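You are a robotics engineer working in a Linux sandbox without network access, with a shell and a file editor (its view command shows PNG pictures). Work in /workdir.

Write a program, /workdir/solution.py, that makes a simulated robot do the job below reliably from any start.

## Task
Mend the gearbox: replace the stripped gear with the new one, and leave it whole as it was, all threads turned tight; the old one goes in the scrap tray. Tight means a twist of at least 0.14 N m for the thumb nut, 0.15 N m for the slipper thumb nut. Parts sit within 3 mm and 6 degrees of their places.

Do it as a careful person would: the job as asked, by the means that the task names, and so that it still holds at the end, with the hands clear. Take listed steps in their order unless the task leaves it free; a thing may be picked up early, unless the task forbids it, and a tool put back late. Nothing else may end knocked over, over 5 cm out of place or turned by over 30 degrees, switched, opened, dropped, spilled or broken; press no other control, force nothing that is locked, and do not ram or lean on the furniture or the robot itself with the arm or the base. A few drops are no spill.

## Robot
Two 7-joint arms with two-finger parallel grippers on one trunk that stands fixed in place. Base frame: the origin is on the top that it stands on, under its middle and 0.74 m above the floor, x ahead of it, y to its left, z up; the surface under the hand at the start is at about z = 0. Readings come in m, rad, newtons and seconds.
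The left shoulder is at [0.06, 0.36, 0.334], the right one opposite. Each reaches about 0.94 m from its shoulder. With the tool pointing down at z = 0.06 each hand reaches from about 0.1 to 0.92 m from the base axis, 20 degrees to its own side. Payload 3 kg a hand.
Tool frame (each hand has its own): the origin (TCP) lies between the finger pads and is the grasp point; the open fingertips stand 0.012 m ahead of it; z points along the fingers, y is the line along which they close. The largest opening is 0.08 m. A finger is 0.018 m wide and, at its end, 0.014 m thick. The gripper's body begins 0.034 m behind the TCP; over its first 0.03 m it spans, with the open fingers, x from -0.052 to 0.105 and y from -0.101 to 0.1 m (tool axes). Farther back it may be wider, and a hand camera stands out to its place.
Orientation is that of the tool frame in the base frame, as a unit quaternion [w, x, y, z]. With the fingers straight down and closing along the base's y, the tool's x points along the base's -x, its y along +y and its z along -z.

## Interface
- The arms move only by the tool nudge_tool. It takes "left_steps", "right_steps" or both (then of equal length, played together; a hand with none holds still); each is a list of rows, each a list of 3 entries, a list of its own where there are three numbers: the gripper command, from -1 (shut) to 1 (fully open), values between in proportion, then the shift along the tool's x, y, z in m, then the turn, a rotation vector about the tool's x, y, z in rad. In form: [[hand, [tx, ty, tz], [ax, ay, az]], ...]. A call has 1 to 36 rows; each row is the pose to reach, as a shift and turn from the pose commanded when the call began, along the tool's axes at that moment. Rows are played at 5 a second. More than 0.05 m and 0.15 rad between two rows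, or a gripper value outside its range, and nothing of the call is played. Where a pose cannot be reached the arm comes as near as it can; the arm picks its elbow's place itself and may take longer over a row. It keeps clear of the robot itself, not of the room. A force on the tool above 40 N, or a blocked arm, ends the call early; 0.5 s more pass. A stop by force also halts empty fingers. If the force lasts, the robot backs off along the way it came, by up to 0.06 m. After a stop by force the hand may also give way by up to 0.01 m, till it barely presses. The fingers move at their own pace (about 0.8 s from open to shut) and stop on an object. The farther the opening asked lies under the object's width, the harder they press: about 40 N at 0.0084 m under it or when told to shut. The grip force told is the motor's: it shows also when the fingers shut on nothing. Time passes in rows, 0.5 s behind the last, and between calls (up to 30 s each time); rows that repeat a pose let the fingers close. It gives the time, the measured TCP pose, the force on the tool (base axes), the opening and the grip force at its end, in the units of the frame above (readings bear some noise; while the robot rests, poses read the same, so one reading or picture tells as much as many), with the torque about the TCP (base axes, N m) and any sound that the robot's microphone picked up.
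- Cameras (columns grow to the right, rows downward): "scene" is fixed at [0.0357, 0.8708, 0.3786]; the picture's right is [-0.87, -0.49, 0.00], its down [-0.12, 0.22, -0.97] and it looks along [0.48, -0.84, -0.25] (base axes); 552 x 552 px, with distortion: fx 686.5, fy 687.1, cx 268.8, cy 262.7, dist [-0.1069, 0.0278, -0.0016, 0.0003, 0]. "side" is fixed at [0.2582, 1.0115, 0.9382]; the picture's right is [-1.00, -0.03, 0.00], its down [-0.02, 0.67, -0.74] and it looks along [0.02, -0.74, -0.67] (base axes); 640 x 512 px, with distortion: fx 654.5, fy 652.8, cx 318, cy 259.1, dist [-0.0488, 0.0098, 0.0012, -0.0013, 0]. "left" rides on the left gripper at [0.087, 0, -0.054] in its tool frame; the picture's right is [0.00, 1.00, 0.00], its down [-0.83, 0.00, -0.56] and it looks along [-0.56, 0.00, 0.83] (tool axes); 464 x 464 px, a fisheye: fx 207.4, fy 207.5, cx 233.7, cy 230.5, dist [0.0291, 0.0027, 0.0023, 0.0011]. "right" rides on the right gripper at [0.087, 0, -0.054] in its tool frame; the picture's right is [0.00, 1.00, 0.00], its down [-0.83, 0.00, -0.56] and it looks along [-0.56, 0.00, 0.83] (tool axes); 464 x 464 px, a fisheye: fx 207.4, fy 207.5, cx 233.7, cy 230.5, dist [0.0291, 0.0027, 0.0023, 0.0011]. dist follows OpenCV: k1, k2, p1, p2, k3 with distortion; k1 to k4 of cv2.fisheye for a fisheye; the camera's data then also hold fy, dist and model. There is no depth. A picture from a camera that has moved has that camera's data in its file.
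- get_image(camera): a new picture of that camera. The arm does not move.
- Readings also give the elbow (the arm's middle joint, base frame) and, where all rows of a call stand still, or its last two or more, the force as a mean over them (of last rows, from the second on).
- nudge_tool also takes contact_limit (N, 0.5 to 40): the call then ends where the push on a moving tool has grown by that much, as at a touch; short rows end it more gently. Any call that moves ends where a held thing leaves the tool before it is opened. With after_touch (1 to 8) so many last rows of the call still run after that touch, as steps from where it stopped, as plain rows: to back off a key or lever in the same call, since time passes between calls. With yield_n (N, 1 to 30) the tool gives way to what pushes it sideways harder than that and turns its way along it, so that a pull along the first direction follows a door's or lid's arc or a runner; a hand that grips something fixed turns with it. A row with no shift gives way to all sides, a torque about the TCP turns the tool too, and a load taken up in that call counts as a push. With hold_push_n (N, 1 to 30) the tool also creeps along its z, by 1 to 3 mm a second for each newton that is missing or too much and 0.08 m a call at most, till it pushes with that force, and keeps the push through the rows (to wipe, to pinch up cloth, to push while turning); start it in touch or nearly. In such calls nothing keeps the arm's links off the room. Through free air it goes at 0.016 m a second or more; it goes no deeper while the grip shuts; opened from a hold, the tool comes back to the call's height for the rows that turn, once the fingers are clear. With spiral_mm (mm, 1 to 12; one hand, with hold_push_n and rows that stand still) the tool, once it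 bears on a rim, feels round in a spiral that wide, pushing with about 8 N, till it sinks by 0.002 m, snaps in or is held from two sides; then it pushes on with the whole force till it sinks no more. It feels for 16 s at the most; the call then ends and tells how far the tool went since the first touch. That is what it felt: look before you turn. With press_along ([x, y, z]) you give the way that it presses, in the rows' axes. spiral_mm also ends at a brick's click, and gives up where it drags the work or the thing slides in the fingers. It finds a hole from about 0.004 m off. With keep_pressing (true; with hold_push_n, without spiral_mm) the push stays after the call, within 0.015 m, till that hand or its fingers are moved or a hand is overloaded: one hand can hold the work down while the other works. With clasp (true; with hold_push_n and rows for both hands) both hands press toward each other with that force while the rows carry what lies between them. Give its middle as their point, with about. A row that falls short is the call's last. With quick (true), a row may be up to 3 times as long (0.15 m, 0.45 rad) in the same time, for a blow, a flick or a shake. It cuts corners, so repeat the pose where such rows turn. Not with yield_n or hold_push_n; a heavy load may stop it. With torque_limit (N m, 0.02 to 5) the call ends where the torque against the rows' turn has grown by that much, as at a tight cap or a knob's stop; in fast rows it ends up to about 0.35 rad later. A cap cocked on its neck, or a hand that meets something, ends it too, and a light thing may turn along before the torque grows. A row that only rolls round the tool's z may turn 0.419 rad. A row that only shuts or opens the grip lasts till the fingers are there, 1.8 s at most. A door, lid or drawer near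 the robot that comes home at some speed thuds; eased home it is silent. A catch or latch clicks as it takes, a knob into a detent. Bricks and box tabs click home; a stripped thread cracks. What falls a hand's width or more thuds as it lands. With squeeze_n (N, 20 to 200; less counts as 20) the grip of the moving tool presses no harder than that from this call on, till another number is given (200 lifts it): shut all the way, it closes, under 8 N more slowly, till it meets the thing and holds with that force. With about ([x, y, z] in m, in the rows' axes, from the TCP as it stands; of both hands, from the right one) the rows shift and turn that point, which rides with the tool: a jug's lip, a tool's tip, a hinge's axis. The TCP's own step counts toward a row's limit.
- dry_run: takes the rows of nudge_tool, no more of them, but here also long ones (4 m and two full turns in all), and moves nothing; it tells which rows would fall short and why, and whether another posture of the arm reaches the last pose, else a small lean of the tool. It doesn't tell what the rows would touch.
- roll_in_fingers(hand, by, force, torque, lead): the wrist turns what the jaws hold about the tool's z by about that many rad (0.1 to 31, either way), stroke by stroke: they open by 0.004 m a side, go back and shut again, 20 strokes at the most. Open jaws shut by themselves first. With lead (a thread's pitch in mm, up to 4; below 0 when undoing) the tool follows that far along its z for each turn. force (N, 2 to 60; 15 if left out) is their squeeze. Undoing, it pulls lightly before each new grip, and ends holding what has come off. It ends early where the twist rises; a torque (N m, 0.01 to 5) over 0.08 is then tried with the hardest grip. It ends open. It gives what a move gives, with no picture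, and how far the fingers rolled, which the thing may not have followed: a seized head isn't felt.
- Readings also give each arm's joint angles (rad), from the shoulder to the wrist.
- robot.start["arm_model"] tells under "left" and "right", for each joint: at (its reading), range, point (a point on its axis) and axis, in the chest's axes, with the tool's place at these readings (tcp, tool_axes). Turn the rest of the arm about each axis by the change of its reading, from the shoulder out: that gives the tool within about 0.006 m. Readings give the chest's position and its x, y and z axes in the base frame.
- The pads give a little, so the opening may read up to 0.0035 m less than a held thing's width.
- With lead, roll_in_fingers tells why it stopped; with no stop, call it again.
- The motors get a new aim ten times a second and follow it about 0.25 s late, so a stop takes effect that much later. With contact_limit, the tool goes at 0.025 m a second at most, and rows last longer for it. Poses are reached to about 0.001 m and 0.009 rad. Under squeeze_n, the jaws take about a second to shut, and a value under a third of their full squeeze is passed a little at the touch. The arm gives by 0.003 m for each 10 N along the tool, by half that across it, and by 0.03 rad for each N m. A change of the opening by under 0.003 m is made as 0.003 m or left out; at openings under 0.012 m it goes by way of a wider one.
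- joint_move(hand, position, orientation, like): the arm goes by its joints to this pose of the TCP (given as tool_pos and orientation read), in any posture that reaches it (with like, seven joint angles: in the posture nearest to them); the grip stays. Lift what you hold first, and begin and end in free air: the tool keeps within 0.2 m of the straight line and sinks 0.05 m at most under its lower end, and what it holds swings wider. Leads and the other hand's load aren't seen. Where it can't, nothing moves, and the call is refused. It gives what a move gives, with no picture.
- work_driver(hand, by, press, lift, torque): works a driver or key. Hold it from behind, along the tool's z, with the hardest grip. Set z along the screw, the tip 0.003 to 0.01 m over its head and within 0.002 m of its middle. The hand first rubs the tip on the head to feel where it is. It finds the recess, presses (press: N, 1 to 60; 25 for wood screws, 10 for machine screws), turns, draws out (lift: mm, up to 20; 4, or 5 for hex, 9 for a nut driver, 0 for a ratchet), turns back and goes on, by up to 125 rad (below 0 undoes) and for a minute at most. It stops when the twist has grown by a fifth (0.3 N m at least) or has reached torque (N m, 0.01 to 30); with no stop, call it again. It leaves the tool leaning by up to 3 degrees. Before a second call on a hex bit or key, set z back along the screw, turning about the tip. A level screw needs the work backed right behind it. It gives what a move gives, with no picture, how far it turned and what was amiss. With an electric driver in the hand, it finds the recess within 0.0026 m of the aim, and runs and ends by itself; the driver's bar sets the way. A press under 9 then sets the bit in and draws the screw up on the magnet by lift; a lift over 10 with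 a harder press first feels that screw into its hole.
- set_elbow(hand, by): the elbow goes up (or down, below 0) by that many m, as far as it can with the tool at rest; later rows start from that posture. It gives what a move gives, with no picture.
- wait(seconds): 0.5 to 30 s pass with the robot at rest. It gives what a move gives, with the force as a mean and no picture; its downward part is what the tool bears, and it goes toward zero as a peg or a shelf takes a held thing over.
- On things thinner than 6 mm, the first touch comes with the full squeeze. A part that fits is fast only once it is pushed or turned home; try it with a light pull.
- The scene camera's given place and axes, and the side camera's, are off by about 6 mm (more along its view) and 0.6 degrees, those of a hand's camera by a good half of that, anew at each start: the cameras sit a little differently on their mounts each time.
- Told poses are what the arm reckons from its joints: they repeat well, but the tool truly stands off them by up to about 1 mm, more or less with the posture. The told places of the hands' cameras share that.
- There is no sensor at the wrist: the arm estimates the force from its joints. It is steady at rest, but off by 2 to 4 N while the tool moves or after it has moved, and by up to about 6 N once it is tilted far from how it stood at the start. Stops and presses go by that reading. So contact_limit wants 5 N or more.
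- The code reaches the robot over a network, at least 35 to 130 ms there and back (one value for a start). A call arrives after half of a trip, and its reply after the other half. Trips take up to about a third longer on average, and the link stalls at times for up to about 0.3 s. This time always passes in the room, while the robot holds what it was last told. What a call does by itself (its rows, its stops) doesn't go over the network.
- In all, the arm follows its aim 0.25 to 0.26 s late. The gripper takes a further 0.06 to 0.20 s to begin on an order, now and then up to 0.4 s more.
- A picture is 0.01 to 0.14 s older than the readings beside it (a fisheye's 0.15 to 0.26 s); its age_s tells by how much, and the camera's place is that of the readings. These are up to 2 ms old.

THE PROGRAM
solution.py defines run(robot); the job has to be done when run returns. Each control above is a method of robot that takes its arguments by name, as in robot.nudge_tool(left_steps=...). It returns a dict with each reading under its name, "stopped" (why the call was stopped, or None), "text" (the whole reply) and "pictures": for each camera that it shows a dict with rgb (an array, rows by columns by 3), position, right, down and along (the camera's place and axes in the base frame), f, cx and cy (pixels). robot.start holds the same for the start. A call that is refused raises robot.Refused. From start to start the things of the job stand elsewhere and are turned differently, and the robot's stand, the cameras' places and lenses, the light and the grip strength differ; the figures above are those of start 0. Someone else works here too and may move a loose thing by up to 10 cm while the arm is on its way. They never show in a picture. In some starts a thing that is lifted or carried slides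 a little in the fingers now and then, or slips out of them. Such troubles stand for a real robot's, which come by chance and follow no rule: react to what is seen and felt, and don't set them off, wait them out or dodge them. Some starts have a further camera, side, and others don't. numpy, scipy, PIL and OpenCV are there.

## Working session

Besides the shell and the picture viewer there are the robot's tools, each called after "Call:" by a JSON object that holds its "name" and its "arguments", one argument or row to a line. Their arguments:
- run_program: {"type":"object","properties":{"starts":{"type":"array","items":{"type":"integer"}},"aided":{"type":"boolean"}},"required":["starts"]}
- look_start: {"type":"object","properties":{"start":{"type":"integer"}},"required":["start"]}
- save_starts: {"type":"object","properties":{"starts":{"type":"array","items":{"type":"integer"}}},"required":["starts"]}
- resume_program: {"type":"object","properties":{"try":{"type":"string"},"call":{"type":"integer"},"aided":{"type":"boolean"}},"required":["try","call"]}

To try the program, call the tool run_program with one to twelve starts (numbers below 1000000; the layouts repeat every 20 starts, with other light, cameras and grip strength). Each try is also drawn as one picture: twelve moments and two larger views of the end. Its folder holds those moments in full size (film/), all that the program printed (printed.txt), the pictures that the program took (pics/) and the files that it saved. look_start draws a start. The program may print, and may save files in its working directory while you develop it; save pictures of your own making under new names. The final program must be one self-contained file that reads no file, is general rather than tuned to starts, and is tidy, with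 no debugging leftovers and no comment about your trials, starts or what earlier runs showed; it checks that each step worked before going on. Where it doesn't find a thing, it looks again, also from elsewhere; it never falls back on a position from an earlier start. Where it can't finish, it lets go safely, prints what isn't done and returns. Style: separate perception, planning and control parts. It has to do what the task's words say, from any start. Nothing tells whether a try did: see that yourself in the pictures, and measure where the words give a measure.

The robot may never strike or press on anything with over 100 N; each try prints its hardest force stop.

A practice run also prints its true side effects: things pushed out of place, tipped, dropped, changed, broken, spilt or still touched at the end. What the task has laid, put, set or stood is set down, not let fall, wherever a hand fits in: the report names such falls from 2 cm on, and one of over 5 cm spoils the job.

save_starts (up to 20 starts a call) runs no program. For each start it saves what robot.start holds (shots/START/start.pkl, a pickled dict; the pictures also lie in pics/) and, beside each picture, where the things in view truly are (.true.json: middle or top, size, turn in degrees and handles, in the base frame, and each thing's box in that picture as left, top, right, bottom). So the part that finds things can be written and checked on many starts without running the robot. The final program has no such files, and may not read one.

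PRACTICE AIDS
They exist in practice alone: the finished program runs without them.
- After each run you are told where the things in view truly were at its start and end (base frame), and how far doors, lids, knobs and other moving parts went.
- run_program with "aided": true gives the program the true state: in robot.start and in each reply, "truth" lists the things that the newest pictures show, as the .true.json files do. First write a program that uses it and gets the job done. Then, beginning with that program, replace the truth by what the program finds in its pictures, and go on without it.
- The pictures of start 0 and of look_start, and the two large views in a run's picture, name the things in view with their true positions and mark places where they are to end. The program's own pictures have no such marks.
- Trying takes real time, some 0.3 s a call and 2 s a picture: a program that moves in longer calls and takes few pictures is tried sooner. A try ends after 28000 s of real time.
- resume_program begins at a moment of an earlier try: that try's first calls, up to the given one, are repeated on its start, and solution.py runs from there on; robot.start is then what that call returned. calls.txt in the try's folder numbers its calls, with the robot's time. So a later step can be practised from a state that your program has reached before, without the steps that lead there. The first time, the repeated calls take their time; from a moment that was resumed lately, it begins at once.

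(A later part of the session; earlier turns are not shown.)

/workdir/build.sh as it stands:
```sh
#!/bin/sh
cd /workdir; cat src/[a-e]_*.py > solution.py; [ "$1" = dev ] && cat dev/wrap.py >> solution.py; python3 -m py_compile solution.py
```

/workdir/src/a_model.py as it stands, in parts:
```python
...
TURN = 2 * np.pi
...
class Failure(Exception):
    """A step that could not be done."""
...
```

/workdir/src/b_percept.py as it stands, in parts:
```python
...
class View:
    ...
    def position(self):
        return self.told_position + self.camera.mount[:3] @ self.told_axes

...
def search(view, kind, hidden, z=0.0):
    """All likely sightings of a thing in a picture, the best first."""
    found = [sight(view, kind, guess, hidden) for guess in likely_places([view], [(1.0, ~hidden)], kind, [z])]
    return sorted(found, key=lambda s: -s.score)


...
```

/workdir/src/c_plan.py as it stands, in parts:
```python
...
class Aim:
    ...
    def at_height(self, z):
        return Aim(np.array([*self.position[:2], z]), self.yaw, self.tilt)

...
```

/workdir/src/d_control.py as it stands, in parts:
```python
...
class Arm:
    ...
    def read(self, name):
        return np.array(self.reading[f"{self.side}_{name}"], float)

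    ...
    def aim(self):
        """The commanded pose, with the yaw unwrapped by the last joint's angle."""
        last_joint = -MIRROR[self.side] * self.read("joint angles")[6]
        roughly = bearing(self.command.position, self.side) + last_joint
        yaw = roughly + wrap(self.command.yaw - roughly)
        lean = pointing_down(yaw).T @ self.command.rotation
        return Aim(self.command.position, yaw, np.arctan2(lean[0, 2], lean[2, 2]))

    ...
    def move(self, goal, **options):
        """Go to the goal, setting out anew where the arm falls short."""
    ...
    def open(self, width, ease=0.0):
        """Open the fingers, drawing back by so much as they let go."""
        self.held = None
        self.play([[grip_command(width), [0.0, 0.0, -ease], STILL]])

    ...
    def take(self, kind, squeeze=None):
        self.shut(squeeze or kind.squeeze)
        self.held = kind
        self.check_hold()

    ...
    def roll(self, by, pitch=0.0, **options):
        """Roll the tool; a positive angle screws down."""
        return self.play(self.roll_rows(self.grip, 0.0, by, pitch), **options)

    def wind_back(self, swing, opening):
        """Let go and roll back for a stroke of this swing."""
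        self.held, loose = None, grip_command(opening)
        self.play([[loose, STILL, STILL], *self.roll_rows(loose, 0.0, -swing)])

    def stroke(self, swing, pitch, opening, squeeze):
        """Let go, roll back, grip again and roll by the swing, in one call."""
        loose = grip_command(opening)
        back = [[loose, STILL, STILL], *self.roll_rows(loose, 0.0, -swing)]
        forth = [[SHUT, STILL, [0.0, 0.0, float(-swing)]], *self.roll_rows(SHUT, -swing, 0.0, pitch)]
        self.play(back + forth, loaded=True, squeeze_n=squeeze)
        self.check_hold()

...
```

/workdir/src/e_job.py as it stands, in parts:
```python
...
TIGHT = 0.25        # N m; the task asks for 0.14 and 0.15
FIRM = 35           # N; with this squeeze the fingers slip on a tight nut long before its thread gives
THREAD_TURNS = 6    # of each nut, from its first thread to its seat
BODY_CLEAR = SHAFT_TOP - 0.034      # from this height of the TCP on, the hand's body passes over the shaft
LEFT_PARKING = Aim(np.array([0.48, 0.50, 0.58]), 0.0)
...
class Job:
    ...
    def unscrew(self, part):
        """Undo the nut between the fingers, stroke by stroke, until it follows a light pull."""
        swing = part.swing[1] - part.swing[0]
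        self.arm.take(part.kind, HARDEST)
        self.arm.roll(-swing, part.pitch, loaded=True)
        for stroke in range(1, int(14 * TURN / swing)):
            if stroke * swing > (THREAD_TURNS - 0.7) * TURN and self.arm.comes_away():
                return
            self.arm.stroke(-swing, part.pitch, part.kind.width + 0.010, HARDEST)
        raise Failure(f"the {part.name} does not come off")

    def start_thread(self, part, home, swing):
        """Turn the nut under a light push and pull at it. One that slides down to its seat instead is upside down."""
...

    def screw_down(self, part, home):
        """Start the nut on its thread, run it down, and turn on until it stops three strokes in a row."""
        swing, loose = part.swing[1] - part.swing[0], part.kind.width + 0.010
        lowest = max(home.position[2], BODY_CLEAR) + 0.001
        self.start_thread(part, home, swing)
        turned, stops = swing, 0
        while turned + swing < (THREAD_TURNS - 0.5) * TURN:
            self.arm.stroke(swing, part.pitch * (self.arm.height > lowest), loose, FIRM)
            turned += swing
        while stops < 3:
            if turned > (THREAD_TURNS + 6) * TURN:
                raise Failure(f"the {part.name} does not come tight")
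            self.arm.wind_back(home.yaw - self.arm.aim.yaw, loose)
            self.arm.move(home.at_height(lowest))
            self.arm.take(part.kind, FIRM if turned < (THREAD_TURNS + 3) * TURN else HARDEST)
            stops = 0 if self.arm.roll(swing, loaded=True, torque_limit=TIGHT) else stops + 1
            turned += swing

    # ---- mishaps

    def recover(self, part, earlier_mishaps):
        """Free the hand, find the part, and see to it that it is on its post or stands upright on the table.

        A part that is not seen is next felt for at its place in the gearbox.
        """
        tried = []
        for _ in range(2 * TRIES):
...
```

```bash
cd /workdir; cat dev/wrap.py; cat src/a_model.py | sed -n 150,255p
```

```text
# ---------------- development wrapper (not part of the final program)
import pickle as _pk, time as _tm, traceback as _tb
_LOG=open('log.txt','w'); _T0=_tm.time(); _ST={'n':0,'t':0,'truth':None,'tag':''}
def _log(*a): print(*a,file=_LOG,flush=True)
def _mm(v): return '('+','.join('%.1f'%(1e3*x) for x in v)+')'
class _Proxy:
    def __init__(s,r): s._r=r; s.start=r.start; s.Refused=r.Refused
    def __getattr__(s,name):
        f=getattr(s._r,name)
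        def call(**kw):
            r=f(**kw); _ST['n']+=1
            if name=='get_image':
                pic=dict(r['pictures'][kw['camera']]); a=_ST['job'].arm
                pic.update(tool_pos=a.reading['right_tool_pos'],tool_q=a.reading['right_orientation'],opening=a.opening,truth=r.get('truth'),mount=None if _ST['job'].camera is None else _ST['job'].camera.mount.copy(),held=next((k for k,v in globals().items() if isinstance(v,Kind) and v.prisms is a.held.prisms and k.isupper()),None) if a.held else None,tag=_ST['tag'])
                _pk.dump(pic,open('p%04d.pkl'%_ST['n'],'wb')); _ST['truth']=r.get('truth'); _ST.setdefault('T',[]).append(r.get('truth') or []); o=''
                if a.held and r.get('truth'):
                    for t in r['truth']:
                        if 'centre' in t and 'tilt' in t and np.linalg.norm(np.array(t['centre'])-a.pose.position)<0.03:
                            o+=' INHAND %s tool%s tilt %s yaw %s'%(t['name'],_mm((np.array(t['centre'])-a.pose.position)@pointing_down(a.aim.yaw)),t['tilt'],t['yaw'])
                _log('  %d pic'%_ST['n'],o)
            elif name=='dry_run':
                if 'every row' not in r['text']: _log('  %d dry'%_ST['n'],r['text'][:120])
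            else:
                h='left' if 'left_steps' in kw or kw.get('hand')=='left' else 'right'; _ST['t']=r['time']; w,x,y,z=r[h+'_orientation']; R=Rotation.from_quat([x,y,z,w]).as_matrix()
                extra={k:v for k,v in r.items() if not k.startswith(('left','right','chest','stop')) and k not in('text','time','truth','pictures')}
                _log('  %d t%.1f'%(_ST['n'],r['time']),h[0],len(kw.get(h+'_steps',[])),_mm(r[h+'_tool_pos']),'y%.0f'%np.degrees(np.arctan2(-R[0,1],R[1,1])),'F',r[h+'_contact_force'],'Tz',r[h+'_wrist_torque'][2],'j%.1f'%r[h+'_joint angles'][2],'op %.1f'%(1e3*r[h+'_opening']),'g',r[h+'_grasp_force'],'JM' if name=='joint_move' else ''.join(k[0] for k in kw if 'steps' not in k),('STOP '+r['stopped'][:150].replace('stopped in ','').replace('(right hand)','').split('; the comm')[0]) if r['stopped'] else '',extra or '')
            return r
        return call
def _trace(cls,name,result=False):
    f=getattr(cls,name)
    def g(self,*a,**k):
        tag=name+' '+' '.join(x.name for x in a if isinstance(x,Part))
        if not result: _ST['tag']=tag; _log('>',tag,'t%.0f'%_ST['t'],'real%.0f'%(_tm.time()-_T0))
        try: r=f(self,*a,**k)
        except Exception as e: _log('! ',tag,type(e).__name__,e); raise
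        if result: _log('=',tag,r if not isinstance(r,float) else round(r,2))
        return r
    setattr(cls,name,g)
for _n in [n for n in 'survey look_for recover take_off pick_up set_aside set_down scrap fit unscrew screw_down inspect stand_clear rescue turn_over'.split() if hasattr(Job,n)]: _trace(Job,_n)
for _n in ['spot','shows_home','shows_scrapped']: _trace(Job,_n,True)
for _n in ['comes_away']: _trace(Arm,_n,True)
_sight=sight
def sight(view,kind,guess,hidden,*a,**k):
    s=_sight(view,kind,guess,hidden,*a,**k)
    if _ST['job'].terrain:
        near=[t for t in _ST['truth'] or [] if 'tilt' in t and np.linalg.norm(np.array(t['centre'])-s.pose.at(z=kind.height/2).position)<0.008]
        near.sort(key=lambda t:np.linalg.norm(np.array(t['centre'])-s.pose.at(z=kind.height/2).position))
        _log('    sight',_mm(s.pose.position),'y%.1f L%.2f A%.2f T%.2f S%.2f'%(np.degrees(s.pose.yaw),s.likeness,s.apart,s.on_table,s.seen),*['ERR %s %s tilt %s yaw %s'%(t['name'],_mm(s.pose.at(z=kind.height/2).position-t['centre']),t['tilt'],t['yaw']) for t in near[:1]])
    return s
_lr=Job.look_round
def _lr2(self,part,spot):
    _ST['T']=[]; n0=_ST['n']; t0=_tm.process_time(); p=_lr(self,part,spot)
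    nm={'spur gear':'slipper spur gear'}.get(part.name,'thumb nut' if part.kind is THUMB_NUT else part.name)
    T={(tuple(np.round(t['centre'],3).tolist()),t['tilt']) for TT in _ST['T'] for t in TT if t['name']==nm and 'tilt' in t}
    _log('LOC',part.name,'at',_mm(spot[:2]),'calls',n0,_ST['n'],'->',p and (_mm(p.at(z=part.kind.height/2).position),round(np.degrees(p.lean))),'truth',T,'cpu%.0f'%(_tm.process_time()-t0)); return p
Job.look_round=_lr2
_sh=Job.shows_home
def _sh2(self,part,view):
    s=Fit(view,part.kind,self.seat_of(part),view.blind).judge(self.seat_of(part)); _log('    home L%.2f A%.2f S%.2f'%(s.likeness,s.apart,s.seen)); return _sh(self,part,view)
Job.shows_home=_sh2
_init=Job.__init__
def _i(self,robot): _init(self,robot); _ST['job']=self
Job.__init__=_i
_run=run
def run(robot):
    try: _run(_Proxy(robot))
    except Exception: _log(_tb.format_exc()); raise
    finally:
        j=_ST['job']
        if j.gearbox is not None: _log('gearbox',_mm(j.gearbox.position),np.degrees(j.gearbox.yaw),'mount',_mm(j.camera.mount))
        if j.terrain: _pk.dump((j.terrain.fixed,j.terrain.loose),open('terrain.pk','wb'))
        _log('END t%.0f real%.0f'%(_ST['t'],_tm.time()-_T0))
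            Prism(0.066, 0.104, 0.013, "any", core=(0, SHAFT_Y, 0, SHAFT_Y)),
            Prism(0.048, 0.062, 0.011, "any", core=(0, -STUD_Y, 0, STUD_Y)))


def finger_prisms(opening):
    """The two fingers in the tool frame."""
    return [Prism(low, high, 0.003, "any", core=(-0.008, min(near, far), 0.008, max(near, far)))
            for side in (-1, 1)
            for low, high, inner, outer in ((-0.012, 0.014, 0.001, 0.018), (-0.036, -0.004, 0.008, 0.03))
            for near, far in [(side * (opening / 2 + inner), side * (opening / 2 + outer))]]


def hand_points(opening):
    """Points on the outside of the hand, its camera and the wrist, in the tool frame."""
    fingers = [(x, side * (opening / 2 + out), z) for x in (-0.009, 0.009) for side in (-1, 1)
               for out, z in ((0.0, 0.012), (0.014, 0.012), (0.018, -0.008), (0.026, -0.024))]
    body = [(x, y, z) for x in (-0.023, 0.0, 0.023) for y in np.linspace(-0.1, 0.1, 11) for z in (-0.034, -0.09)]
    box = [(-0.052, y, z) for y in (-0.025, 0.0, 0.025) for z in (-0.045, -0.08)]
    camera = [(x, y, -0.04) for x in (0.07, 0.088, 0.105) for y in (-0.02, 0.0, 0.02)]
    wrist = [(0.06 * np.cos(a), 0.06 * np.sin(a), -0.16) for a in np.arange(8) * TURN / 8]
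    return np.array(fingers + body + box + camera + wrist)


def pointing_down(yaw, tilt=0.0):
    """The tool's axes. At yaw 0 the fingers close along y; a tilt raises the camera's side."""
    return spin(yaw) @ np.diag([-1.0, 1.0, -1.0]) @ Rotation.from_euler("y", tilt).as_matrix()


@dataclass
class Pose:
    position: np.ndarray
    rotation: np.ndarray = field(default_factory=lambda: np.eye(3))

    @classmethod
    def flat(cls, x, y, z=0.0, yaw=0.0):
        return cls(np.array([x, y, z], float), spin(yaw))

    @property
    def yaw(self):
        return np.arctan2(-self.rotation[0, 1], self.rotation[1, 1])

    def at(self, x=0.0, y=0.0, z=0.0):
        return Pose(self.position + self.rotation @ [x, y, z], self.rotation)

    @property
    def lean(self):
        return np.arccos(np.clip(self.rotation[2, 2], -1, 1))

    def turned(self, turn, height):
        """Turned by a rotation vector about the point at this height on its axis."""
        return Pose(self.at(z=height).position, Rotation.from_rotvec(turn).as_matrix() @ self.rotation).at(z=-height)

    def overturned(self, height):
        return self.turned(np.pi * self.rotation[:, 1], height)

    def local(self, points):
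        return (points - self.position) @ self.rotation

    def seen_from(self, frame):
        return Pose(frame.local(self.position), frame.rotation.T @ self.rotation)

    def carried_by(self, frame):
        return Pose(frame.at(*self.position).position, frame.rotation @ self.rotation)


def free_space(points, things):
    """The distance from points to the table and to the nearest of these things, taken as solid below their tops."""
    gaps = [np.maximum(p.level_distance(local), local[:, 2] - p.high)
            for pose, prisms in things for local in [pose.local(points)] for p in prisms]
    return np.min([points[:, 2], *gaps], axis=0)


@dataclass
class Part:
    """A part of the gearbox, its place there, and where it is now."""
    name: str
    kind: Kind
    station: float          # along the gearbox
    seat: float             # height of its foot when it is home
    entry: float            # height of its foot where it first meets its post
    pitch: float = 0.0      # of its thread, if it is a nut
    swing: tuple = ()       # yaws, from the gearbox's, between which the hand turns it
    home: bool = True
    place: Pose = None      # where it was last seen or put while it is off the gearbox


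def gearbox_parts():
    """The parts over the idler, in the order in which they come off."""
    wide, narrow = np.radians([0, 250]), np.radians([38, 142])
    return [Part("slipper thumb nut", SLIPPER_NUT, SHAFT_Y, 0.090, SHAFT_TOP, 0.001, wide),
            Part("slipper spring", SPRING, SHAFT_Y, 0.076, SHAFT_TOP),
            Part("pressure plate", PRESSURE_PLATE, SHAFT_Y, 0.066, SHAFT_TOP),
            Part("spur gear", SPUR_GEAR, SHAFT_Y, 0.058, SHAFT_TOP),
            Part("inner slipper plate", INNER_PLATE, SHAFT_Y, 0.048, SHAFT_TOP),
            Part("thumb nut by the differential", THUMB_NUT, STUD_Y, 0.048, 0.055, 0.0008, wide),
            Part("thumb nut by the slipper", THUMB_NUT, -STUD_Y, 0.048, 0.055, 0.0008, narrow),
            Part("gear cover", COVER, 0.0, 0.026, 0.084)]


def gearbox_prisms(parts):
    """The shape of the gearbox with those of the parts that are home."""
    return [*HOUSING, *(replace(p, low=p.low + part.seat, high=p.high + part.seat,
                                core=tuple(np.add(p.core, [0, part.station] * 2)))
                        for part in parts if part.home for p in part.kind.prisms if p.high > p.low)]
```

```bash
cd /workdir && ./build.sh dev
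```

```text
(no output)
```

Call:
{"name": "run_program", "arguments": {
  "starts": [300],
  "aided": true
}}

```text
start 300: the program ran to its end; ended at 964 s after 555 calls; force stops 0; side effects: none; picture: runs/043_start300/film.png
truly, at the start (base frame, m): differential gear middle [0.31, 0.194, 0.034], turned -90.0 degrees; new gear middle [0.335, 0.323, 0.009], turned 172.0 degrees; gear cover middle [0.31, 0.165, 0.037], turned -90.0 degrees; inner slipper plate middle [0.31, 0.131, 0.053], turned -90.0 degrees; slipper spur gear middle [0.31, 0.131, 0.062], turned -90.0 degrees; pressure plate middle [0.31, 0.131, 0.071], turned -90.0 degrees; slipper spring middle [0.31, 0.131, 0.083], turned -90.0 degrees; thumb nut middle [0.31, 0.24, 0.055], turned -90.0 degrees; thumb nut middle [0.31, 0.09, 0.055], turned -90.0 degrees; slipper thumb nut middle [0.31, 0.131, 0.097], turned -90.0 degrees; scrap tray top [0.359, -0.05, 0.004], turned 129.0 degrees; gearbox leaflet middle [0.594, 0.204, 0.133], turned -85.0 degrees; orange t-shirt middle [0.601, 0.59, 0.039], its own corners (two of the hem, then the upper outer ends) [[0.682, 0.585, 0.006], [0.606, 0.567, 0.005], [0.585, 0.688, 0.005], [0.662, 0.517, 0.007]], the middle of its top edge [0.511, 0.643, 0.005], 17% lying open; laundry tub middle [0.61, 0.6, 0.045], turned -90.0 degrees
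truly, at the end (base frame, m): differential gear middle [0.31, 0.194, 0.034], turned -90.0 degrees; new gear middle [0.31, 0.154, 0.031], turned -139.0 degrees; gear cover middle [0.31, 0.165, 0.037], turned -90.0 degrees; inner slipper plate middle [0.31, 0.131, 0.053], turned 179.0 degrees; slipper spur gear middle [0.31, 0.131, 0.062], turned 104.0 degrees; pressure plate middle [0.31, 0.131, 0.071], turned -89.0 degrees; slipper spring middle [0.31, 0.13, 0.083], turned -90.0 degrees; thumb nut middle [0.31, 0.24, 0.055], turned -38.0 degrees; thumb nut middle [0.31, 0.09, 0.055], turned -88.0 degrees; slipper thumb nut middle [0.31, 0.131, 0.097], turned 107.0 degrees; stripped gear middle [0.359, -0.05, 0.013], turned -121.0 degrees; scrap tray top [0.359, -0.05, 0.004], turned 129.0 degrees; scrap tray middle [0.359, -0.05, 0.011], turned 129.0 degrees; black lead middle [0.335, -0.194, 0.003]; red lead middle [0.425, -0.194, 0.003]; white lead middle [0.245, -0.194, 0.003]
The gearbox is mended and the stripped gear is in the scrap tray.
```

```bash
cd /workdir && ./build.sh && cmp solution.py keep/solution_041.py && ls runs/043_start300 | head -5; awk '/> screw_down/{p=1} /shows_home/{p=0} p' runs/043_start300/log.txt | cut -c1-170 | grep -v " r 1 " | head -150
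```

```text
calls.txt
film
film.png
log.txt
p0006.pkl
> screw_down thumb nut by the slipper t501 real787
  321 t502.6 r 5 (310.1,89.9,68.2) y37 F [-2.6, -1.8, 2.8] Tz -0.02 j0.3 op 19.2 g 30.8 h  
  322 t503.5 r 2 (310.1,89.9,68.2) y37 F [-0.1, 1.8, -7.3] Tz -0.04 j0.3 op 19.2 g 30.8   
= comes_away  False
  324 t508.5 r 12 (310.1,89.9,67.7) y37 F [-1.6, -1.5, -0.1] Tz -0.23 j0.3 op 18.9 g 30.6 s  
  325 t512.6 r 12 (309.9,89.9,67.2) y38 F [-3.5, -2.1, 0.4] Tz -0.03 j0.3 op 19.2 g 30.8 s  
  326 t516.8 r 12 (310.0,89.9,67.3) y37 F [-2.3, -1.3, 0.6] Tz -0.14 j0.3 op 18.9 g 30.7 s  
  327 t521.0 r 12 (309.9,89.9,66.4) y38 F [-3.2, -0.5, -0.5] Tz -0.16 j0.3 op 19.2 g 31.5 s  
  328 t525.1 r 12 (309.5,89.7,67.1) y38 F [-2.1, -0.1, 0.0] Tz -0.09 j0.3 op 18.9 g 30.3 s  
  329 t529.5 r 12 (310.2,90.0,66.5) y37 F [0.7, 1.0, -0.3] Tz -0.19 j0.3 op 18.9 g 31.0 s  
  330 t534.0 r 12 (310.1,89.8,66.1) y38 F [-2.3, 0.4, -0.3] Tz -0.18 j0.3 op 18.9 g 30.6 s  
  331 t538.2 r 12 (309.8,89.6,66.2) y38 F [-3.0, -1.4, -0.2] Tz -0.18 j0.3 op 18.9 g 31.7 s  
  332 t542.3 r 12 (310.2,90.0,65.9) y37 F [-2.7, -0.2, -0.6] Tz -0.08 j0.3 op 19.2 g 31.2 s  
  333 t546.5 r 12 (310.0,89.9,65.3) y37 F [-3.3, -0.9, 0.0] Tz -0.15 j0.3 op 18.9 g 30.6 s  
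  334 t550.8 r 12 (309.5,89.5,65.5) y38 F [-2.2, -1.7, 2.4] Tz -0.03 j0.3 op 19.2 g 31.3 s  
  335 t554.9 r 12 (310.1,90.0,65.0) y37 F [1.1, 1.9, 1.9] Tz -0.18 j0.3 op 18.9 g 30.3 s  
  336 t559.1 r 12 (309.7,89.6,65.1) y37 F [-3.1, -2.0, 0.4] Tz -0.1 j0.3 op 19.2 g 31.1 s  
  337 t563.1 r 12 (310.1,89.9,65.1) y38 F [-1.6, -1.3, 1.6] Tz -0.21 j0.3 op 18.9 g 31.6 s  
  338 t567.3 r 12 (310.4,90.3,64.4) y37 F [0.2, 0.4, 0.6] Tz -0.05 j0.3 op 19.2 g 31.3 s  
  339 t571.7 r 12 (310.1,90.0,64.3) y37 F [-2.5, -0.5, -0.2] Tz 0.1 j0.3 op 18.9 g 31.5 s  
  340 t576.4 r 12 (310.0,89.9,64.0) y38 F [-0.7, -1.6, 1.0] Tz -0.01 j0.3 op 19.2 g 31.0 s  
  341 t580.6 r 12 (309.8,89.8,65.2) y37 F [0.3, -0.5, 0.7] Tz -0.16 j0.3 op 18.9 g 31.3 s  
  342 t583.3 r 6 (308.9,89.5,64.4) y142 F [-0.2, -0.3, 1.5] Tz -0.11 j0.6 op 29.8 g 0.1   
  345 t587.4 r 5 (310.2,89.9,64.3) y38 F [-0.1, 1.4, 0.4] Tz -0.01 j0.3 op 18.9 g 31.8 t  
  346 t589.3 r 6 (309.4,89.7,65.2) y143 F [-1.6, -1.8, 0.8] Tz -0.16 j0.6 op 30.1 g 0.1   
  349 t592.8 r 5 (310.3,89.8,64.8) y38 F [-1.1, 0.5, 1.2] Tz -0.09 j0.3 op 19.2 g 32.5 t  
  350 t595.0 r 6 (310.3,89.5,65.1) y142 F [-2.2, 0.2, 1.6] Tz 0.01 j0.6 op 30.1 g 0.0   
  353 t598.7 r 5 (309.9,89.6,64.6) y38 F [-2.3, -2.6, 0.8] Tz -0.1 j0.3 op 18.9 g 32.0 t  
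  354 t600.6 r 6 (309.8,89.4,64.8) y142 F [-0.7, -0.1, -0.5] Tz -0.12 j0.6 op 30.1 g 0.1   
  357 t604.8 r 5 (309.7,89.7,64.5) y75 F [-1.2, -0.6, 0.0] Tz -0.06 j0.4 op 18.9 g 31.2 t STOP row 4 : the torque grew by the amount asked 
  358 t606.3 r 4 (310.0,89.8,65.0) y143 F [-1.9, -0.4, 1.2] Tz 0.08 j0.6 op 29.8 g 0.0   
  361 t610.2 r 5 (309.5,89.6,64.3) y38 F [-2.7, -0.6, 1.0] Tz -0.03 j0.3 op 18.9 g 32.3 t  
  362 t612.2 r 6 (309.9,88.8,64.7) y142 F [-2.2, -0.5, 0.0] Tz -0.17 j0.6 op 30.1 g 0.1   
  365 t615.5 r 5 (310.3,89.4,64.5) y133 F [-2.5, -2.6, 0.6] Tz 0.03 j0.6 op 18.9 g 31.5 t STOP row 2 : the torque grew by the amount asked 
  366 t616.7 r 2 (309.8,89.7,64.4) y142 F [-2.0, -0.7, 1.0] Tz -0.01 j0.6 op 29.8 g 0.1   
  369 t620.1 r 5 (309.9,89.3,64.9) y100 F [-2.7, -2.0, 1.5] Tz -0.01 j0.5 op 18.9 g 31.8 t STOP row 3 : the torque grew by the amount asked 
  370 t621.5 r 3 (310.0,89.5,65.1) y142 F [-0.6, -0.5, -0.5] Tz -0.13 j0.6 op 29.8 g 0.2   
  373 t624.6 r 5 (310.4,88.8,64.5) y129 F [0.8, -1.3, 1.0] Tz -0.06 j0.6 op 18.9 g 32.1 t STOP row 2 : the torque grew by the amount asked 
  375 t627.3 r 5 (309.8,89.0,135.3) y129 F [-2.2, -1.0, 0.2] Tz -0.1 j0.7 op 35.8 g 0.0   
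  376 pic 
    home L0.92 A1.00 S1.00
    sight (309.4,90.0,48.0) y-0.0 L0.95 A1.00 T0.00 S1.00 ERR thumb nut (-0.6,0.0,-0.0) tilt 0 yaw -89.0
> screw_down thumb nut by the differential t655 real1006
  393 t658.3 r 11 (309.5,239.8,66.4) y-1 F [-2.2, -1.6, 3.4] Tz -0.08 j0.1 op 18.9 g 28.9 h  
  394 t659.3 r 2 (309.5,239.8,66.5) y-1 F [0.8, 3.9, -7.1] Tz -0.07 j0.1 op 18.9 g 29.6   
= comes_away  False
  396 t666.6 r 24 (310.4,239.5,65.0) y-1 F [-2.2, 0.5, 0.1] Tz -0.09 j0.1 op 19.2 g 31.5 s  
  397 t673.9 r 24 (310.1,239.7,64.1) y-1 F [-0.4, 0.6, -1.2] Tz -0.03 j0.1 op 19.2 g 30.9 s  
  398 t680.5 r 24 (309.6,239.7,65.6) y-1 F [-3.5, -3.2, 1.7] Tz -0.09 j0.1 op 18.9 g 30.2 s  
  399 t687.1 r 24 (309.5,239.7,65.7) y-1 F [-3.2, -5.3, 2.5] Tz -0.16 j0.1 op 18.9 g 30.9 s  
  400 t693.8 r 24 (310.3,239.6,64.9) y-1 F [-1.3, -3.9, 3.2] Tz -0.14 j0.1 op 19.2 g 31.4 s  
  401 t700.4 r 24 (309.6,239.7,64.2) y-1 F [-3.5, -4.0, 0.2] Tz -0.11 j0.2 op 18.9 g 30.2 s  
  402 t703.6 r 12 (309.9,239.9,64.6) y-109 F [1.2, -1.2, 1.0] Tz -0.1 j0.9 op 29.8 g 0.1   
  405 t710.6 r 11 (310.0,239.7,62.9) y-1 F [-1.9, 4.1, 0.1] Tz -0.12 j0.2 op 19.2 g 30.4 t  
  406 t713.8 r 12 (310.1,239.5,64.2) y-110 F [-0.1, -1.6, 0.8] Tz -0.02 j0.9 op 30.1 g 0.0   
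  409 t718.7 r 11 (309.6,239.6,64.4) y55 F [-2.2, 0.6, 1.4] Tz -0.09 j0.4 op 18.9 g 30.5 t STOP row 9 : the torque grew by the amount asked 
  410 t721.5 r 10 (309.7,239.1,64.3) y-109 F [-2.4, -2.1, -0.4] Tz 0.04 j0.9 op 29.8 g 0.1   
  413 t726.6 r 11 (310.0,239.7,64.6) y-0 F [0.0, 1.0, 0.6] Tz 0.16 j0.2 op 18.9 g 31.7 t  
  414 t730.6 r 12 (309.9,239.4,65.1) y-110 F [-1.0, -0.8, 2.6] Tz -0.11 j0.9 op 29.8 g 0.1   
  417 t733.8 r 11 (309.5,239.3,65.0) y-118 F [-1.4, -0.8, 0.4] Tz 0.05 j0.8 op 18.9 g 31.8 t STOP row 2 : the torque grew by the amount asked 
  418 t734.9 r 2 (309.9,239.2,65.2) y-111 F [-1.6, -1.4, 0.0] Tz -0.08 j0.9 op 29.8 g 0.1   
  421 t737.9 r 11 (309.7,239.8,65.1) y-116 F [0.8, -1.5, 0.6] Tz 0.1 j0.8 op 18.9 g 27.5 t STOP row 2 : the torque grew by the amount asked 
  422 t739.1 r 2 (309.5,239.5,64.7) y-110 F [-1.7, -1.5, 1.8] Tz 0.06 j0.9 op 29.8 g 0.1   
  425 t743.8 r 11 (310.5,239.9,66.0) y-176 F [0.1, -1.5, -0.9] Tz 0.06 j0.7 op 18.9 g 31.8 t STOP row 4 : the torque grew by the amount asked 
  427 t746.8 r 4 (310.1,239.8,133.8) y-176 F [-0.4, -1.1, 0.5] Tz -0.03 j0.8 op 35.8 g 0.1   
  428 pic 
    home L0.92 A1.00 S1.00
    sight (310.3,239.2,48.0) y-0.0 L0.92 A1.00 T0.24 S1.00 ERR thumb nut (0.3,-0.8,-0.0) tilt 0 yaw -38.0
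> screw_down slipper thumb nut t876 real1368
  517 t880.3 r 11 (309.9,130.6,109.9) y0 F [-2.0, -1.0, 2.9] Tz -0.1 j0.2 op 22.7 g 31.5 h  
  518 t881.2 r 2 (309.9,130.6,109.9) y0 F [0.4, 1.9, -6.6] Tz -0.08 j0.2 op 22.7 g 31.1   
= comes_away  False
  520 t888.5 r 24 (310.1,130.7,108.3) y0 F [-1.7, -0.1, 1.0] Tz -0.14 j0.2 op 23.0 g 30.4 s  
  521 t895.1 r 24 (310.0,130.7,108.0) y0 F [-1.8, -0.2, 2.2] Tz -0.11 j0.2 op 23.0 g 31.0 s  
  522 t901.7 r 24 (310.2,130.7,107.0) y0 F [-0.2, -0.4, 1.8] Tz -0.22 j0.2 op 22.7 g 31.7 s  
  523 t908.1 r 24 (310.2,130.8,106.2) y0 F [0.8, 2.1, -0.2] Tz 0.04 j0.2 op 23.0 g 30.3 s  
  524 t914.6 r 24 (310.3,130.8,105.5) y0 F [0.1, 1.4, 0.9] Tz 0.0 j0.2 op 23.0 g 31.5 s  
  525 t921.6 r 24 (310.3,130.8,105.0) y-0 F [1.5, 2.5, 0.6] Tz -0.11 j0.2 op 22.7 g 31.1 s  
  526 t925.6 r 12 (309.3,130.5,105.9) y-109 F [-0.6, -0.5, -0.3] Tz -0.05 j1.0 op 33.6 g 0.0   
  529 t930.6 r 11 (309.5,130.7,104.5) y-0 F [-1.8, 1.7, 0.6] Tz -0.09 j0.2 op 22.7 g 29.7 t  
  530 t933.8 r 12 (309.2,131.0,106.4) y-110 F [-1.1, 0.6, 0.7] Tz -0.06 j1.0 op 33.6 g 0.0   
  533 t939.0 r 11 (309.7,130.7,104.8) y44 F [-1.0, 1.0, 2.2] Tz -0.21 j0.3 op 22.7 g 28.9 t STOP row 10 : the torque grew by the amount asked 
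  534 t941.8 r 10 (309.2,130.6,104.9) y-109 F [-1.6, -1.5, 1.5] Tz 0.06 j1.0 op 33.6 g 0.0   
  537 t944.8 r 11 (309.2,130.0,105.7) y-116 F [-1.2, -1.4, 2.2] Tz 0.05 j0.9 op 22.7 g 27.1 t STOP row 2 : the torque grew by the amount asked 
  538 t945.9 r 2 (309.1,130.2,105.7) y-110 F [-2.1, -0.2, 0.7] Tz 0.06 j1.0 op 33.6 g 0.1   
  541 t949.0 r 11 (309.8,130.7,106.2) y-121 F [-1.0, -1.4, 0.2] Tz 0.12 j0.9 op 22.7 g 27.0 t STOP row 2 : the torque grew by the amount asked 
  543 t951.1 r 3 (309.8,130.9,135.2) y-121 F [0.0, -0.5, -1.3] Tz -0.08 j1.0 op 39.7 g 0.0   
  544 pic 
    home L0.91 A1.00 S1.00
    sight (309.8,130.4,90.0) y-0.0 L0.91 A1.00 T0.47 S1.00 ERR slipper thumb nut (-0.2,-0.6,-0.0) tilt 0 yaw 107.0
```

```bash
cd /workdir && cat > dev/s1.py <<'E'
import glob,re
rows=[]
for f in sorted(glob.glob('runs/*/log.txt')):
    if int(f.split('/')[1][:3])<21: continue
    L=open(f).read().splitlines(); cur=None; hard=[]
    tag=''
    for l in L:
        if l.startswith('>'): tag=l
        m=re.search(r' g (\d+\.\d) ',l)
        if 'unscrew' in tag and m and float(m[1])>15: hard.append(float(m[1]))
        if l.startswith('> screw_down'):
            cur=[f.split('/')[1],l.split()[2]+'/'+l.split()[-3],'',[],0]; rows.append(cur); cur[4]=sorted(hard)[len(hard)//2] if hard else 0
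        elif l.startswith('>') or 'shows_home' in l: cur=None
        elif cur and re.search(r' g \d+\.\d t ',l):
            s=re.search(r'STOP row (\d+)',l)
            cur[2]+=(s[1] if s and int(s[1])<10 else 'X' if s else '.'); cur[3].append(float(m[1]))
by={}
for r in rows: by.setdefault(r[0],[]).append(r)
for k,v in sorted(by.items(),key=lambda kv:kv[1][0][4]):
    print(k.ljust(14),'hard %.0f'%v[0][4],' | '.join(r[2].ljust(12) for r in v if r[2]))
E
python3 dev/s1.py
```

```text
032_start101   hard 39 ..323        | .X22         | .X32        
032_start119   hard 39 ..32.223     | .932         | .X23        
032_start103   hard 40 .522         | .X32         | .X33        
033_start122   hard 40 ..333        | .382         | ........... 
039_start219   hard 40 ..332        | .X22         | ..222       
033_start124   hard 41 ..322        | .X32        
028_start116   hard 41 .433         | .934         | .X22        
039_start249   hard 42 ..232        | .752         | .X32        
028_start109   hard 42 ..233        | 9X4          | .X23        
032_start105   hard 43 .43.222      | .X.22.222    | .922        
021_start12    hard 43 .523         | ...X23       | .X23        
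021_start6     hard 43 .522         | .X33         | .X22        
039_start209   hard 44 .523         | .X32         | .932        
021_start13    hard 45 ..334        | .X32         | .X23        
032_start100   hard 46 ..233        | 57X          | .X29        
034_start126   hard 46 .532         | .835         | .863        
034_start130   hard 48 .522         | .X..3.223    | .742        
025_start114   hard 49 ..2....45...223 | .833         | .X.323      
034_start132   hard 50 ..32...2..332 | ..2...222    | .X.322      
028_start118   hard 50 ..3...3...33.322 | ..3..222     | .X22        
032_start117   hard 51 ..322        | .9..2.222    | .923        
025_start115   hard 51 ..223        | ..7..232     | .93.232     
033_start133   hard 51 .532         | .X3.222      | .733        
025_start110   hard 52 .533         | ..833        | ..7.4.222   
032_start107   hard 53 .522         | ...234       | .X.5..223   
032_start111   hard 54 .5.25.223    | .93.252      | .X22        
021_start8     hard 54 ...222       | .X3.352      | .X23        
039_start229   hard 54 .5.22.55.444 | .X33         | .X33        
043_start300   hard 54 ...4.232     | .9.224       | .X22        
```

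```bash
cd /workdir && for r in 032_start100 028_start109 034_start126; do echo == $r; awk '/> screw_down thumb nut by the diff/{p=1} /shows_home/{p=0} p' runs/$r/log.txt | cut -c1-150 | grep -v " r 1 " | head -22; done
```

```text
== 032_start100
> screw_down thumb nut by the differential t638 real978
  335 t641.2 r 11 (309.7,240.1,67.3) y-0 F [-1.1, -4.0, 3.1] Tz 0.08 j0.2 op 18.9 g 34.2 h  
  336 t642.2 r 2 (309.7,240.1,67.3) y-0 F [2.6, 2.2, -6.2] Tz 0.05 j0.2 op 18.6 g 34.4   
= comes_away  False
  338 t649.5 r 24 (309.6,240.1,66.0) y-0 F [-0.7, -3.7, 1.5] Tz -0.1 j0.2 op 19.2 g 31.3 s  
  339 t656.1 r 24 (309.7,240.0,65.4) y-0 F [-2.1, -3.4, 1.2] Tz 0.09 j0.2 op 18.9 g 31.0 s  
  340 t662.6 r 24 (309.3,240.0,64.4) y-0 F [0.0, -3.6, 0.4] Tz 0.1 j0.2 op 18.9 g 31.6 s  
  341 t669.2 r 24 (309.4,240.0,64.3) y-0 F [-1.5, -4.2, 3.3] Tz 0.02 j0.2 op 19.2 g 31.0 s  
  342 t675.8 r 24 (309.4,239.9,63.5) y-0 F [-0.4, -4.7, 0.3] Tz 0.15 j0.2 op 18.9 g 31.1 s  
  343 t682.7 r 24 (309.8,239.9,63.6) y-0 F [1.4, -0.1, 1.8] Tz 0.07 j0.2 op 18.9 g 31.8 s  
  344 t685.9 r 12 (310.2,240.0,64.0) y-109 F [1.3, -1.7, 1.4] Tz -0.16 j0.9 op 29.7 g 0.0   
  347 t690.2 r 11 (310.2,239.8,64.0) y165 F [0.1, -0.3, 1.7] Tz -0.1 j0.7 op 19.2 g 31.6 t STOP row 5 : the torque grew by the amount asked 
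  348 t692.0 r 5 (310.7,239.9,63.5) y-110 F [1.1, -3.3, 0.4] Tz -0.02 j0.9 op 30.0 g 0.1   
  351 t696.9 r 11 (310.1,239.7,64.8) y116 F [1.6, -3.2, 1.3] Tz -0.13 j0.6 op 18.9 g 30.8 t STOP row 7 : the torque grew by the amount asked 
  352 t699.0 r 7 (309.7,239.5,64.3) y-109 F [2.0, -1.5, 0.5] Tz 0.03 j0.9 op 29.7 g 0.0   
  355 t704.1 r 11 (311.4,240.3,65.0) y17 F [1.1, -1.5, 1.4] Tz -0.29 j0.2 op 18.9 g 30.5 t STOP row 11 : the torque grew by the amount asked 
  357 t707.0 r 5 (311.4,240.4,135.0) y18 F [2.0, -3.6, -0.2] Tz -0.19 j0.3 op 35.7 g 0.0   
  358 pic 
    home L0.91 A1.00 S1.00
    sight (309.9,239.6,48.0) y-0.0 L0.92 A1.00 T0.22 S1.00 ERR thumb nut (-0.1,-0.4,0.0) tilt 0 yaw -27.0
== 028_start109
> screw_down thumb nut by the differential t697 real1161
  354 t702.0 r 11 (260.3,240.4,67.1) y-1 F [0.7, -0.2, 4.8] Tz 0.12 op 18.5 g 41.7 h  
  355 t703.0 r 2 (260.3,240.4,67.1) y-1 F [3.9, 6.1, -4.1] Tz 0.1 op 18.5 g 41.5   
= comes_away  False
  357 t710.3 r 24 (261.0,240.4,65.6) y-1 F [1.8, 2.7, 3.7] Tz 0.17 op 19.2 g 33.0 s  
  358 t716.7 r 24 (260.7,240.2,64.9) y-1 F [0.4, 0.0, 1.3] Tz 0.1 op 19.2 g 32.8 s  
  359 t723.4 r 24 (260.1,240.2,64.8) y-1 F [-2.9, -0.8, 1.9] Tz 0.32 op 18.9 g 32.7 s  
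  360 t730.2 r 24 (260.5,240.3,64.0) y-1 F [0.2, 2.7, 1.7] Tz 0.26 op 19.2 g 32.8 s  
  361 t737.0 r 24 (260.3,240.3,64.4) y-1 F [-1.3, -3.2, 1.7] Tz 0.05 op 18.9 g 32.3 s  
  362 t743.9 r 24 (260.0,240.3,64.3) y-1 F [-0.2, -1.8, 2.4] Tz 0.15 op 18.9 g 32.7 s  
  363 t747.1 r 12 (259.1,240.3,65.5) y-109 F [0.0, -3.5, 1.3] Tz 0.3 op 29.7 g 0.0   
  366 t752.2 r 11 (260.1,240.1,63.8) y77 F [0.6, -0.3, 4.1] Tz 0.1 op 19.2 g 33.1 t STOP row 9 : the torque grew by the amount asked 
  367 t754.9 r 9 (259.5,239.9,64.1) y-109 F [1.0, -2.7, 1.3] Tz 0.05 op 30.1 g 0.0   
  370 t761.7 r 11 (260.0,240.3,64.4) y12 F [-1.9, -1.3, 1.0] Tz 0.17 op 18.9 g 32.6 t STOP row 11 : the torque grew by the amount asked 
  371 t765.0 r 12 (259.8,240.5,65.2) y-109 F [0.7, -0.7, 0.8] Tz 0.21 op 29.7 g 0.0   
  374 t768.6 r 11 (260.2,240.3,64.8) y-180 F [2.8, 0.7, 0.2] Tz 0.09 op 18.9 g 33.5 t STOP row 4 : the torque grew by the amount asked 
  376 t771.3 r 5 (259.4,240.2,134.9) y-180 F [-0.7, -3.2, 2.3] Tz 0.11 op 36.0 g 0.0   
  377 pic 
    home L0.93 A1.00 S1.00
    sight (260.8,240.0,48.0) y-0.1 L0.94 A1.00 T0.24 S1.00 ERR thumb nut (0.8,0.0,0.0) tilt 0 yaw 113.0
== 034_start126
> screw_down thumb nut by the differential t1024 real1687
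  566 t1027.2 r 11 (311.0,239.2,62.5) y-0 F [-2.5, -0.7, 4.3] Tz 0.04 j-0.5 op 18.8 g 33.9 h  
  567 t1028.2 r 2 (310.5,238.9,65.0) y0 F [-0.7, 2.4, -1.9] Tz -0.03 j-0.5 op 18.8 g 34.3   
= comes_away  True
> turn_over thumb nut by the differential t1028 real1700
  568 t1029.2 r 2 (310.2,238.1,132.8) y0 F [-2.5, -0.1, -0.4] Tz -0.12 j-0.6 op 18.8 g 34.3   
  571 t1031.9 r 6 (270.2,119.3,299.3) y0 F [-2.2, 0.1, -1.2] Tz -0.12 j-0.7 op 18.8 g 34.7   
  573 t1035.2 r 13 (438.9,-260.9,359.6) y-0 F [-1.8, 0.7, -1.1] Tz -0.04 j-0.9 op 18.8 g 34.0   
  574 t1039.3 r 0 (440.4,-0.1,379.7) y-90 F [-6.0, -0.2, 2.0] Tz -0.6 j-0.5 op 18.8 g 34.1 JM  
  575 t1040.1 l 1 (479.8,499.9,579.9) y0 F [-0.5, -0.8, 0.9] Tz 0.06 j-0.8 op 36.3 g 0.0   
  576 t1043.7 l 0 (438.5,114.9,380.9) y-14 F [-0.5, -0.6, 2.0] Tz 0.32 j0.5 op 36.3 g 0.1 JM  
  577 t1048.2 l 11 (440.5,15.0,379.5) y-7 F [-1.1, -0.2, 2.2] Tz 0.35 j0.6 op 36.3 g 0.1 c  
  578 t1050.2 l 1 (440.3,14.9,380.4) y-9 F [-1.0, -0.6, 3.7] Tz 0.33 j0.6 op 19.1 g 17.3 s  
  580 t1054.0 l 11 (439.1,115.3,380.6) y-7 F [-0.8, -0.6, 1.6] Tz 0.38 j0.5 op 19.1 g 17.4   
  581 t1057.2 r 0 (440.3,-260.6,360.1) y0 F [-4.1, -0.6, -1.4] Tz -0.04 j0.1 op 35.6 g 0.1 JM  
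  582 t1060.2 l 0 (430.1,280.5,350.2) y0 F [-0.4, 0.0, 1.2] Tz 0.02 j0.1 op 19.1 g 17.1 JM  
  585 t1064.0 l 13 (219.1,-31.2,135.9) y-0 F [-0.4, 0.6, 0.7] Tz 0.07 j0.8 op 19.1 g 17.1   
> set_down thumb nut by the differential t1064 real1774
  586 t1065.2 l 3 (220.1,-30.5,44.4) y-0 F [1.0, -1.1, 1.2] Tz -0.03 j0.5 op 19.1 g 16.6   
  587 t1067.1 l 7 (219.8,-30.3,14.7) y-0 F [-0.3, -0.3, 1.7] Tz 0.11 j0.3 op 19.1 g 17.3 c  
  588 t1068.4 l 1 (220.1,-30.2,15.7) y-0 F [-0.1, -0.4, 1.8] Tz 0.12 j0.3 op 36.0 g 0.1   
  589 t1069.8 l 4 (219.5,-30.1,134.5) y-0 F [0.4, -1.0, 1.4] Tz -0.05 j0.8 op 36.0 g 0.0   
```

```bash
cd /workdir && python3 - <<'E'
p='src/e_job.py'; s=open(p).read()
def sub(a,b):
    global s
    assert s.count(a)==1,a
    s=s.replace(a,b)
sub('''THREAD_TURNS = 6    # of each nut, from its first thread to its seat
''','''FIRMER = 45         # N; for a nut on which they slip before that twist shows
THREAD_TURNS = 6.2  # of each nut, from its first thread to its seat
''')
sub('(THREAD_TURNS - 0.7)','(THREAD_TURNS - 0.9)')
a=s.index('    def screw_down'); b=s.index('    # ---- mishaps')
s=s[:a]+'''    def screw_down(self, part, home):
        """Start the nut, run it down its whole thread, and turn on until it stops three strokes in a row."""
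        swing, loose = part.swing[1] - part.swing[0], part.kind.width + 0.010
        lowest = max(home.position[2], BODY_CLEAR) + 0.001
        self.start_thread(part, home, swing)
        for _ in range(int(THREAD_TURNS * TURN / swing)):
            self.arm.stroke(swing, part.pitch * (self.arm.height > lowest), loose, FIRM)
        stops = 0
        for squeeze in [FIRM] * 5 + [FIRMER] * 15:
            self.arm.wind_back(home.yaw - self.arm.aim.yaw, loose)
            self.arm.move(home.at_height(lowest))
            self.arm.take(part.kind, squeeze)
            stops = 0 if self.arm.roll(swing, loaded=True, torque_limit=TIGHT) else stops + 1
            if stops == 3:
                return
        raise Failure(f"the {part.name} does not come tight")

'''+s[b:]
open(p,'w').write(s)
E
grep -n THREAD_TURNS src/*.py; ./build.sh && python3 dev/lint.py; ./build.sh dev
```

```text
src/e_job.py:11:THREAD_TURNS = 6.2  # of each nut, from its first thread to its seat
src/e_job.py:306:            if stroke * swing > (THREAD_TURNS - 0.9) * TURN and self.arm.comes_away():
src/e_job.py:326:        for _ in range(int(THREAD_TURNS * TURN / swing)):
unused def run 1771
long lines >120: 0 max 120
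```

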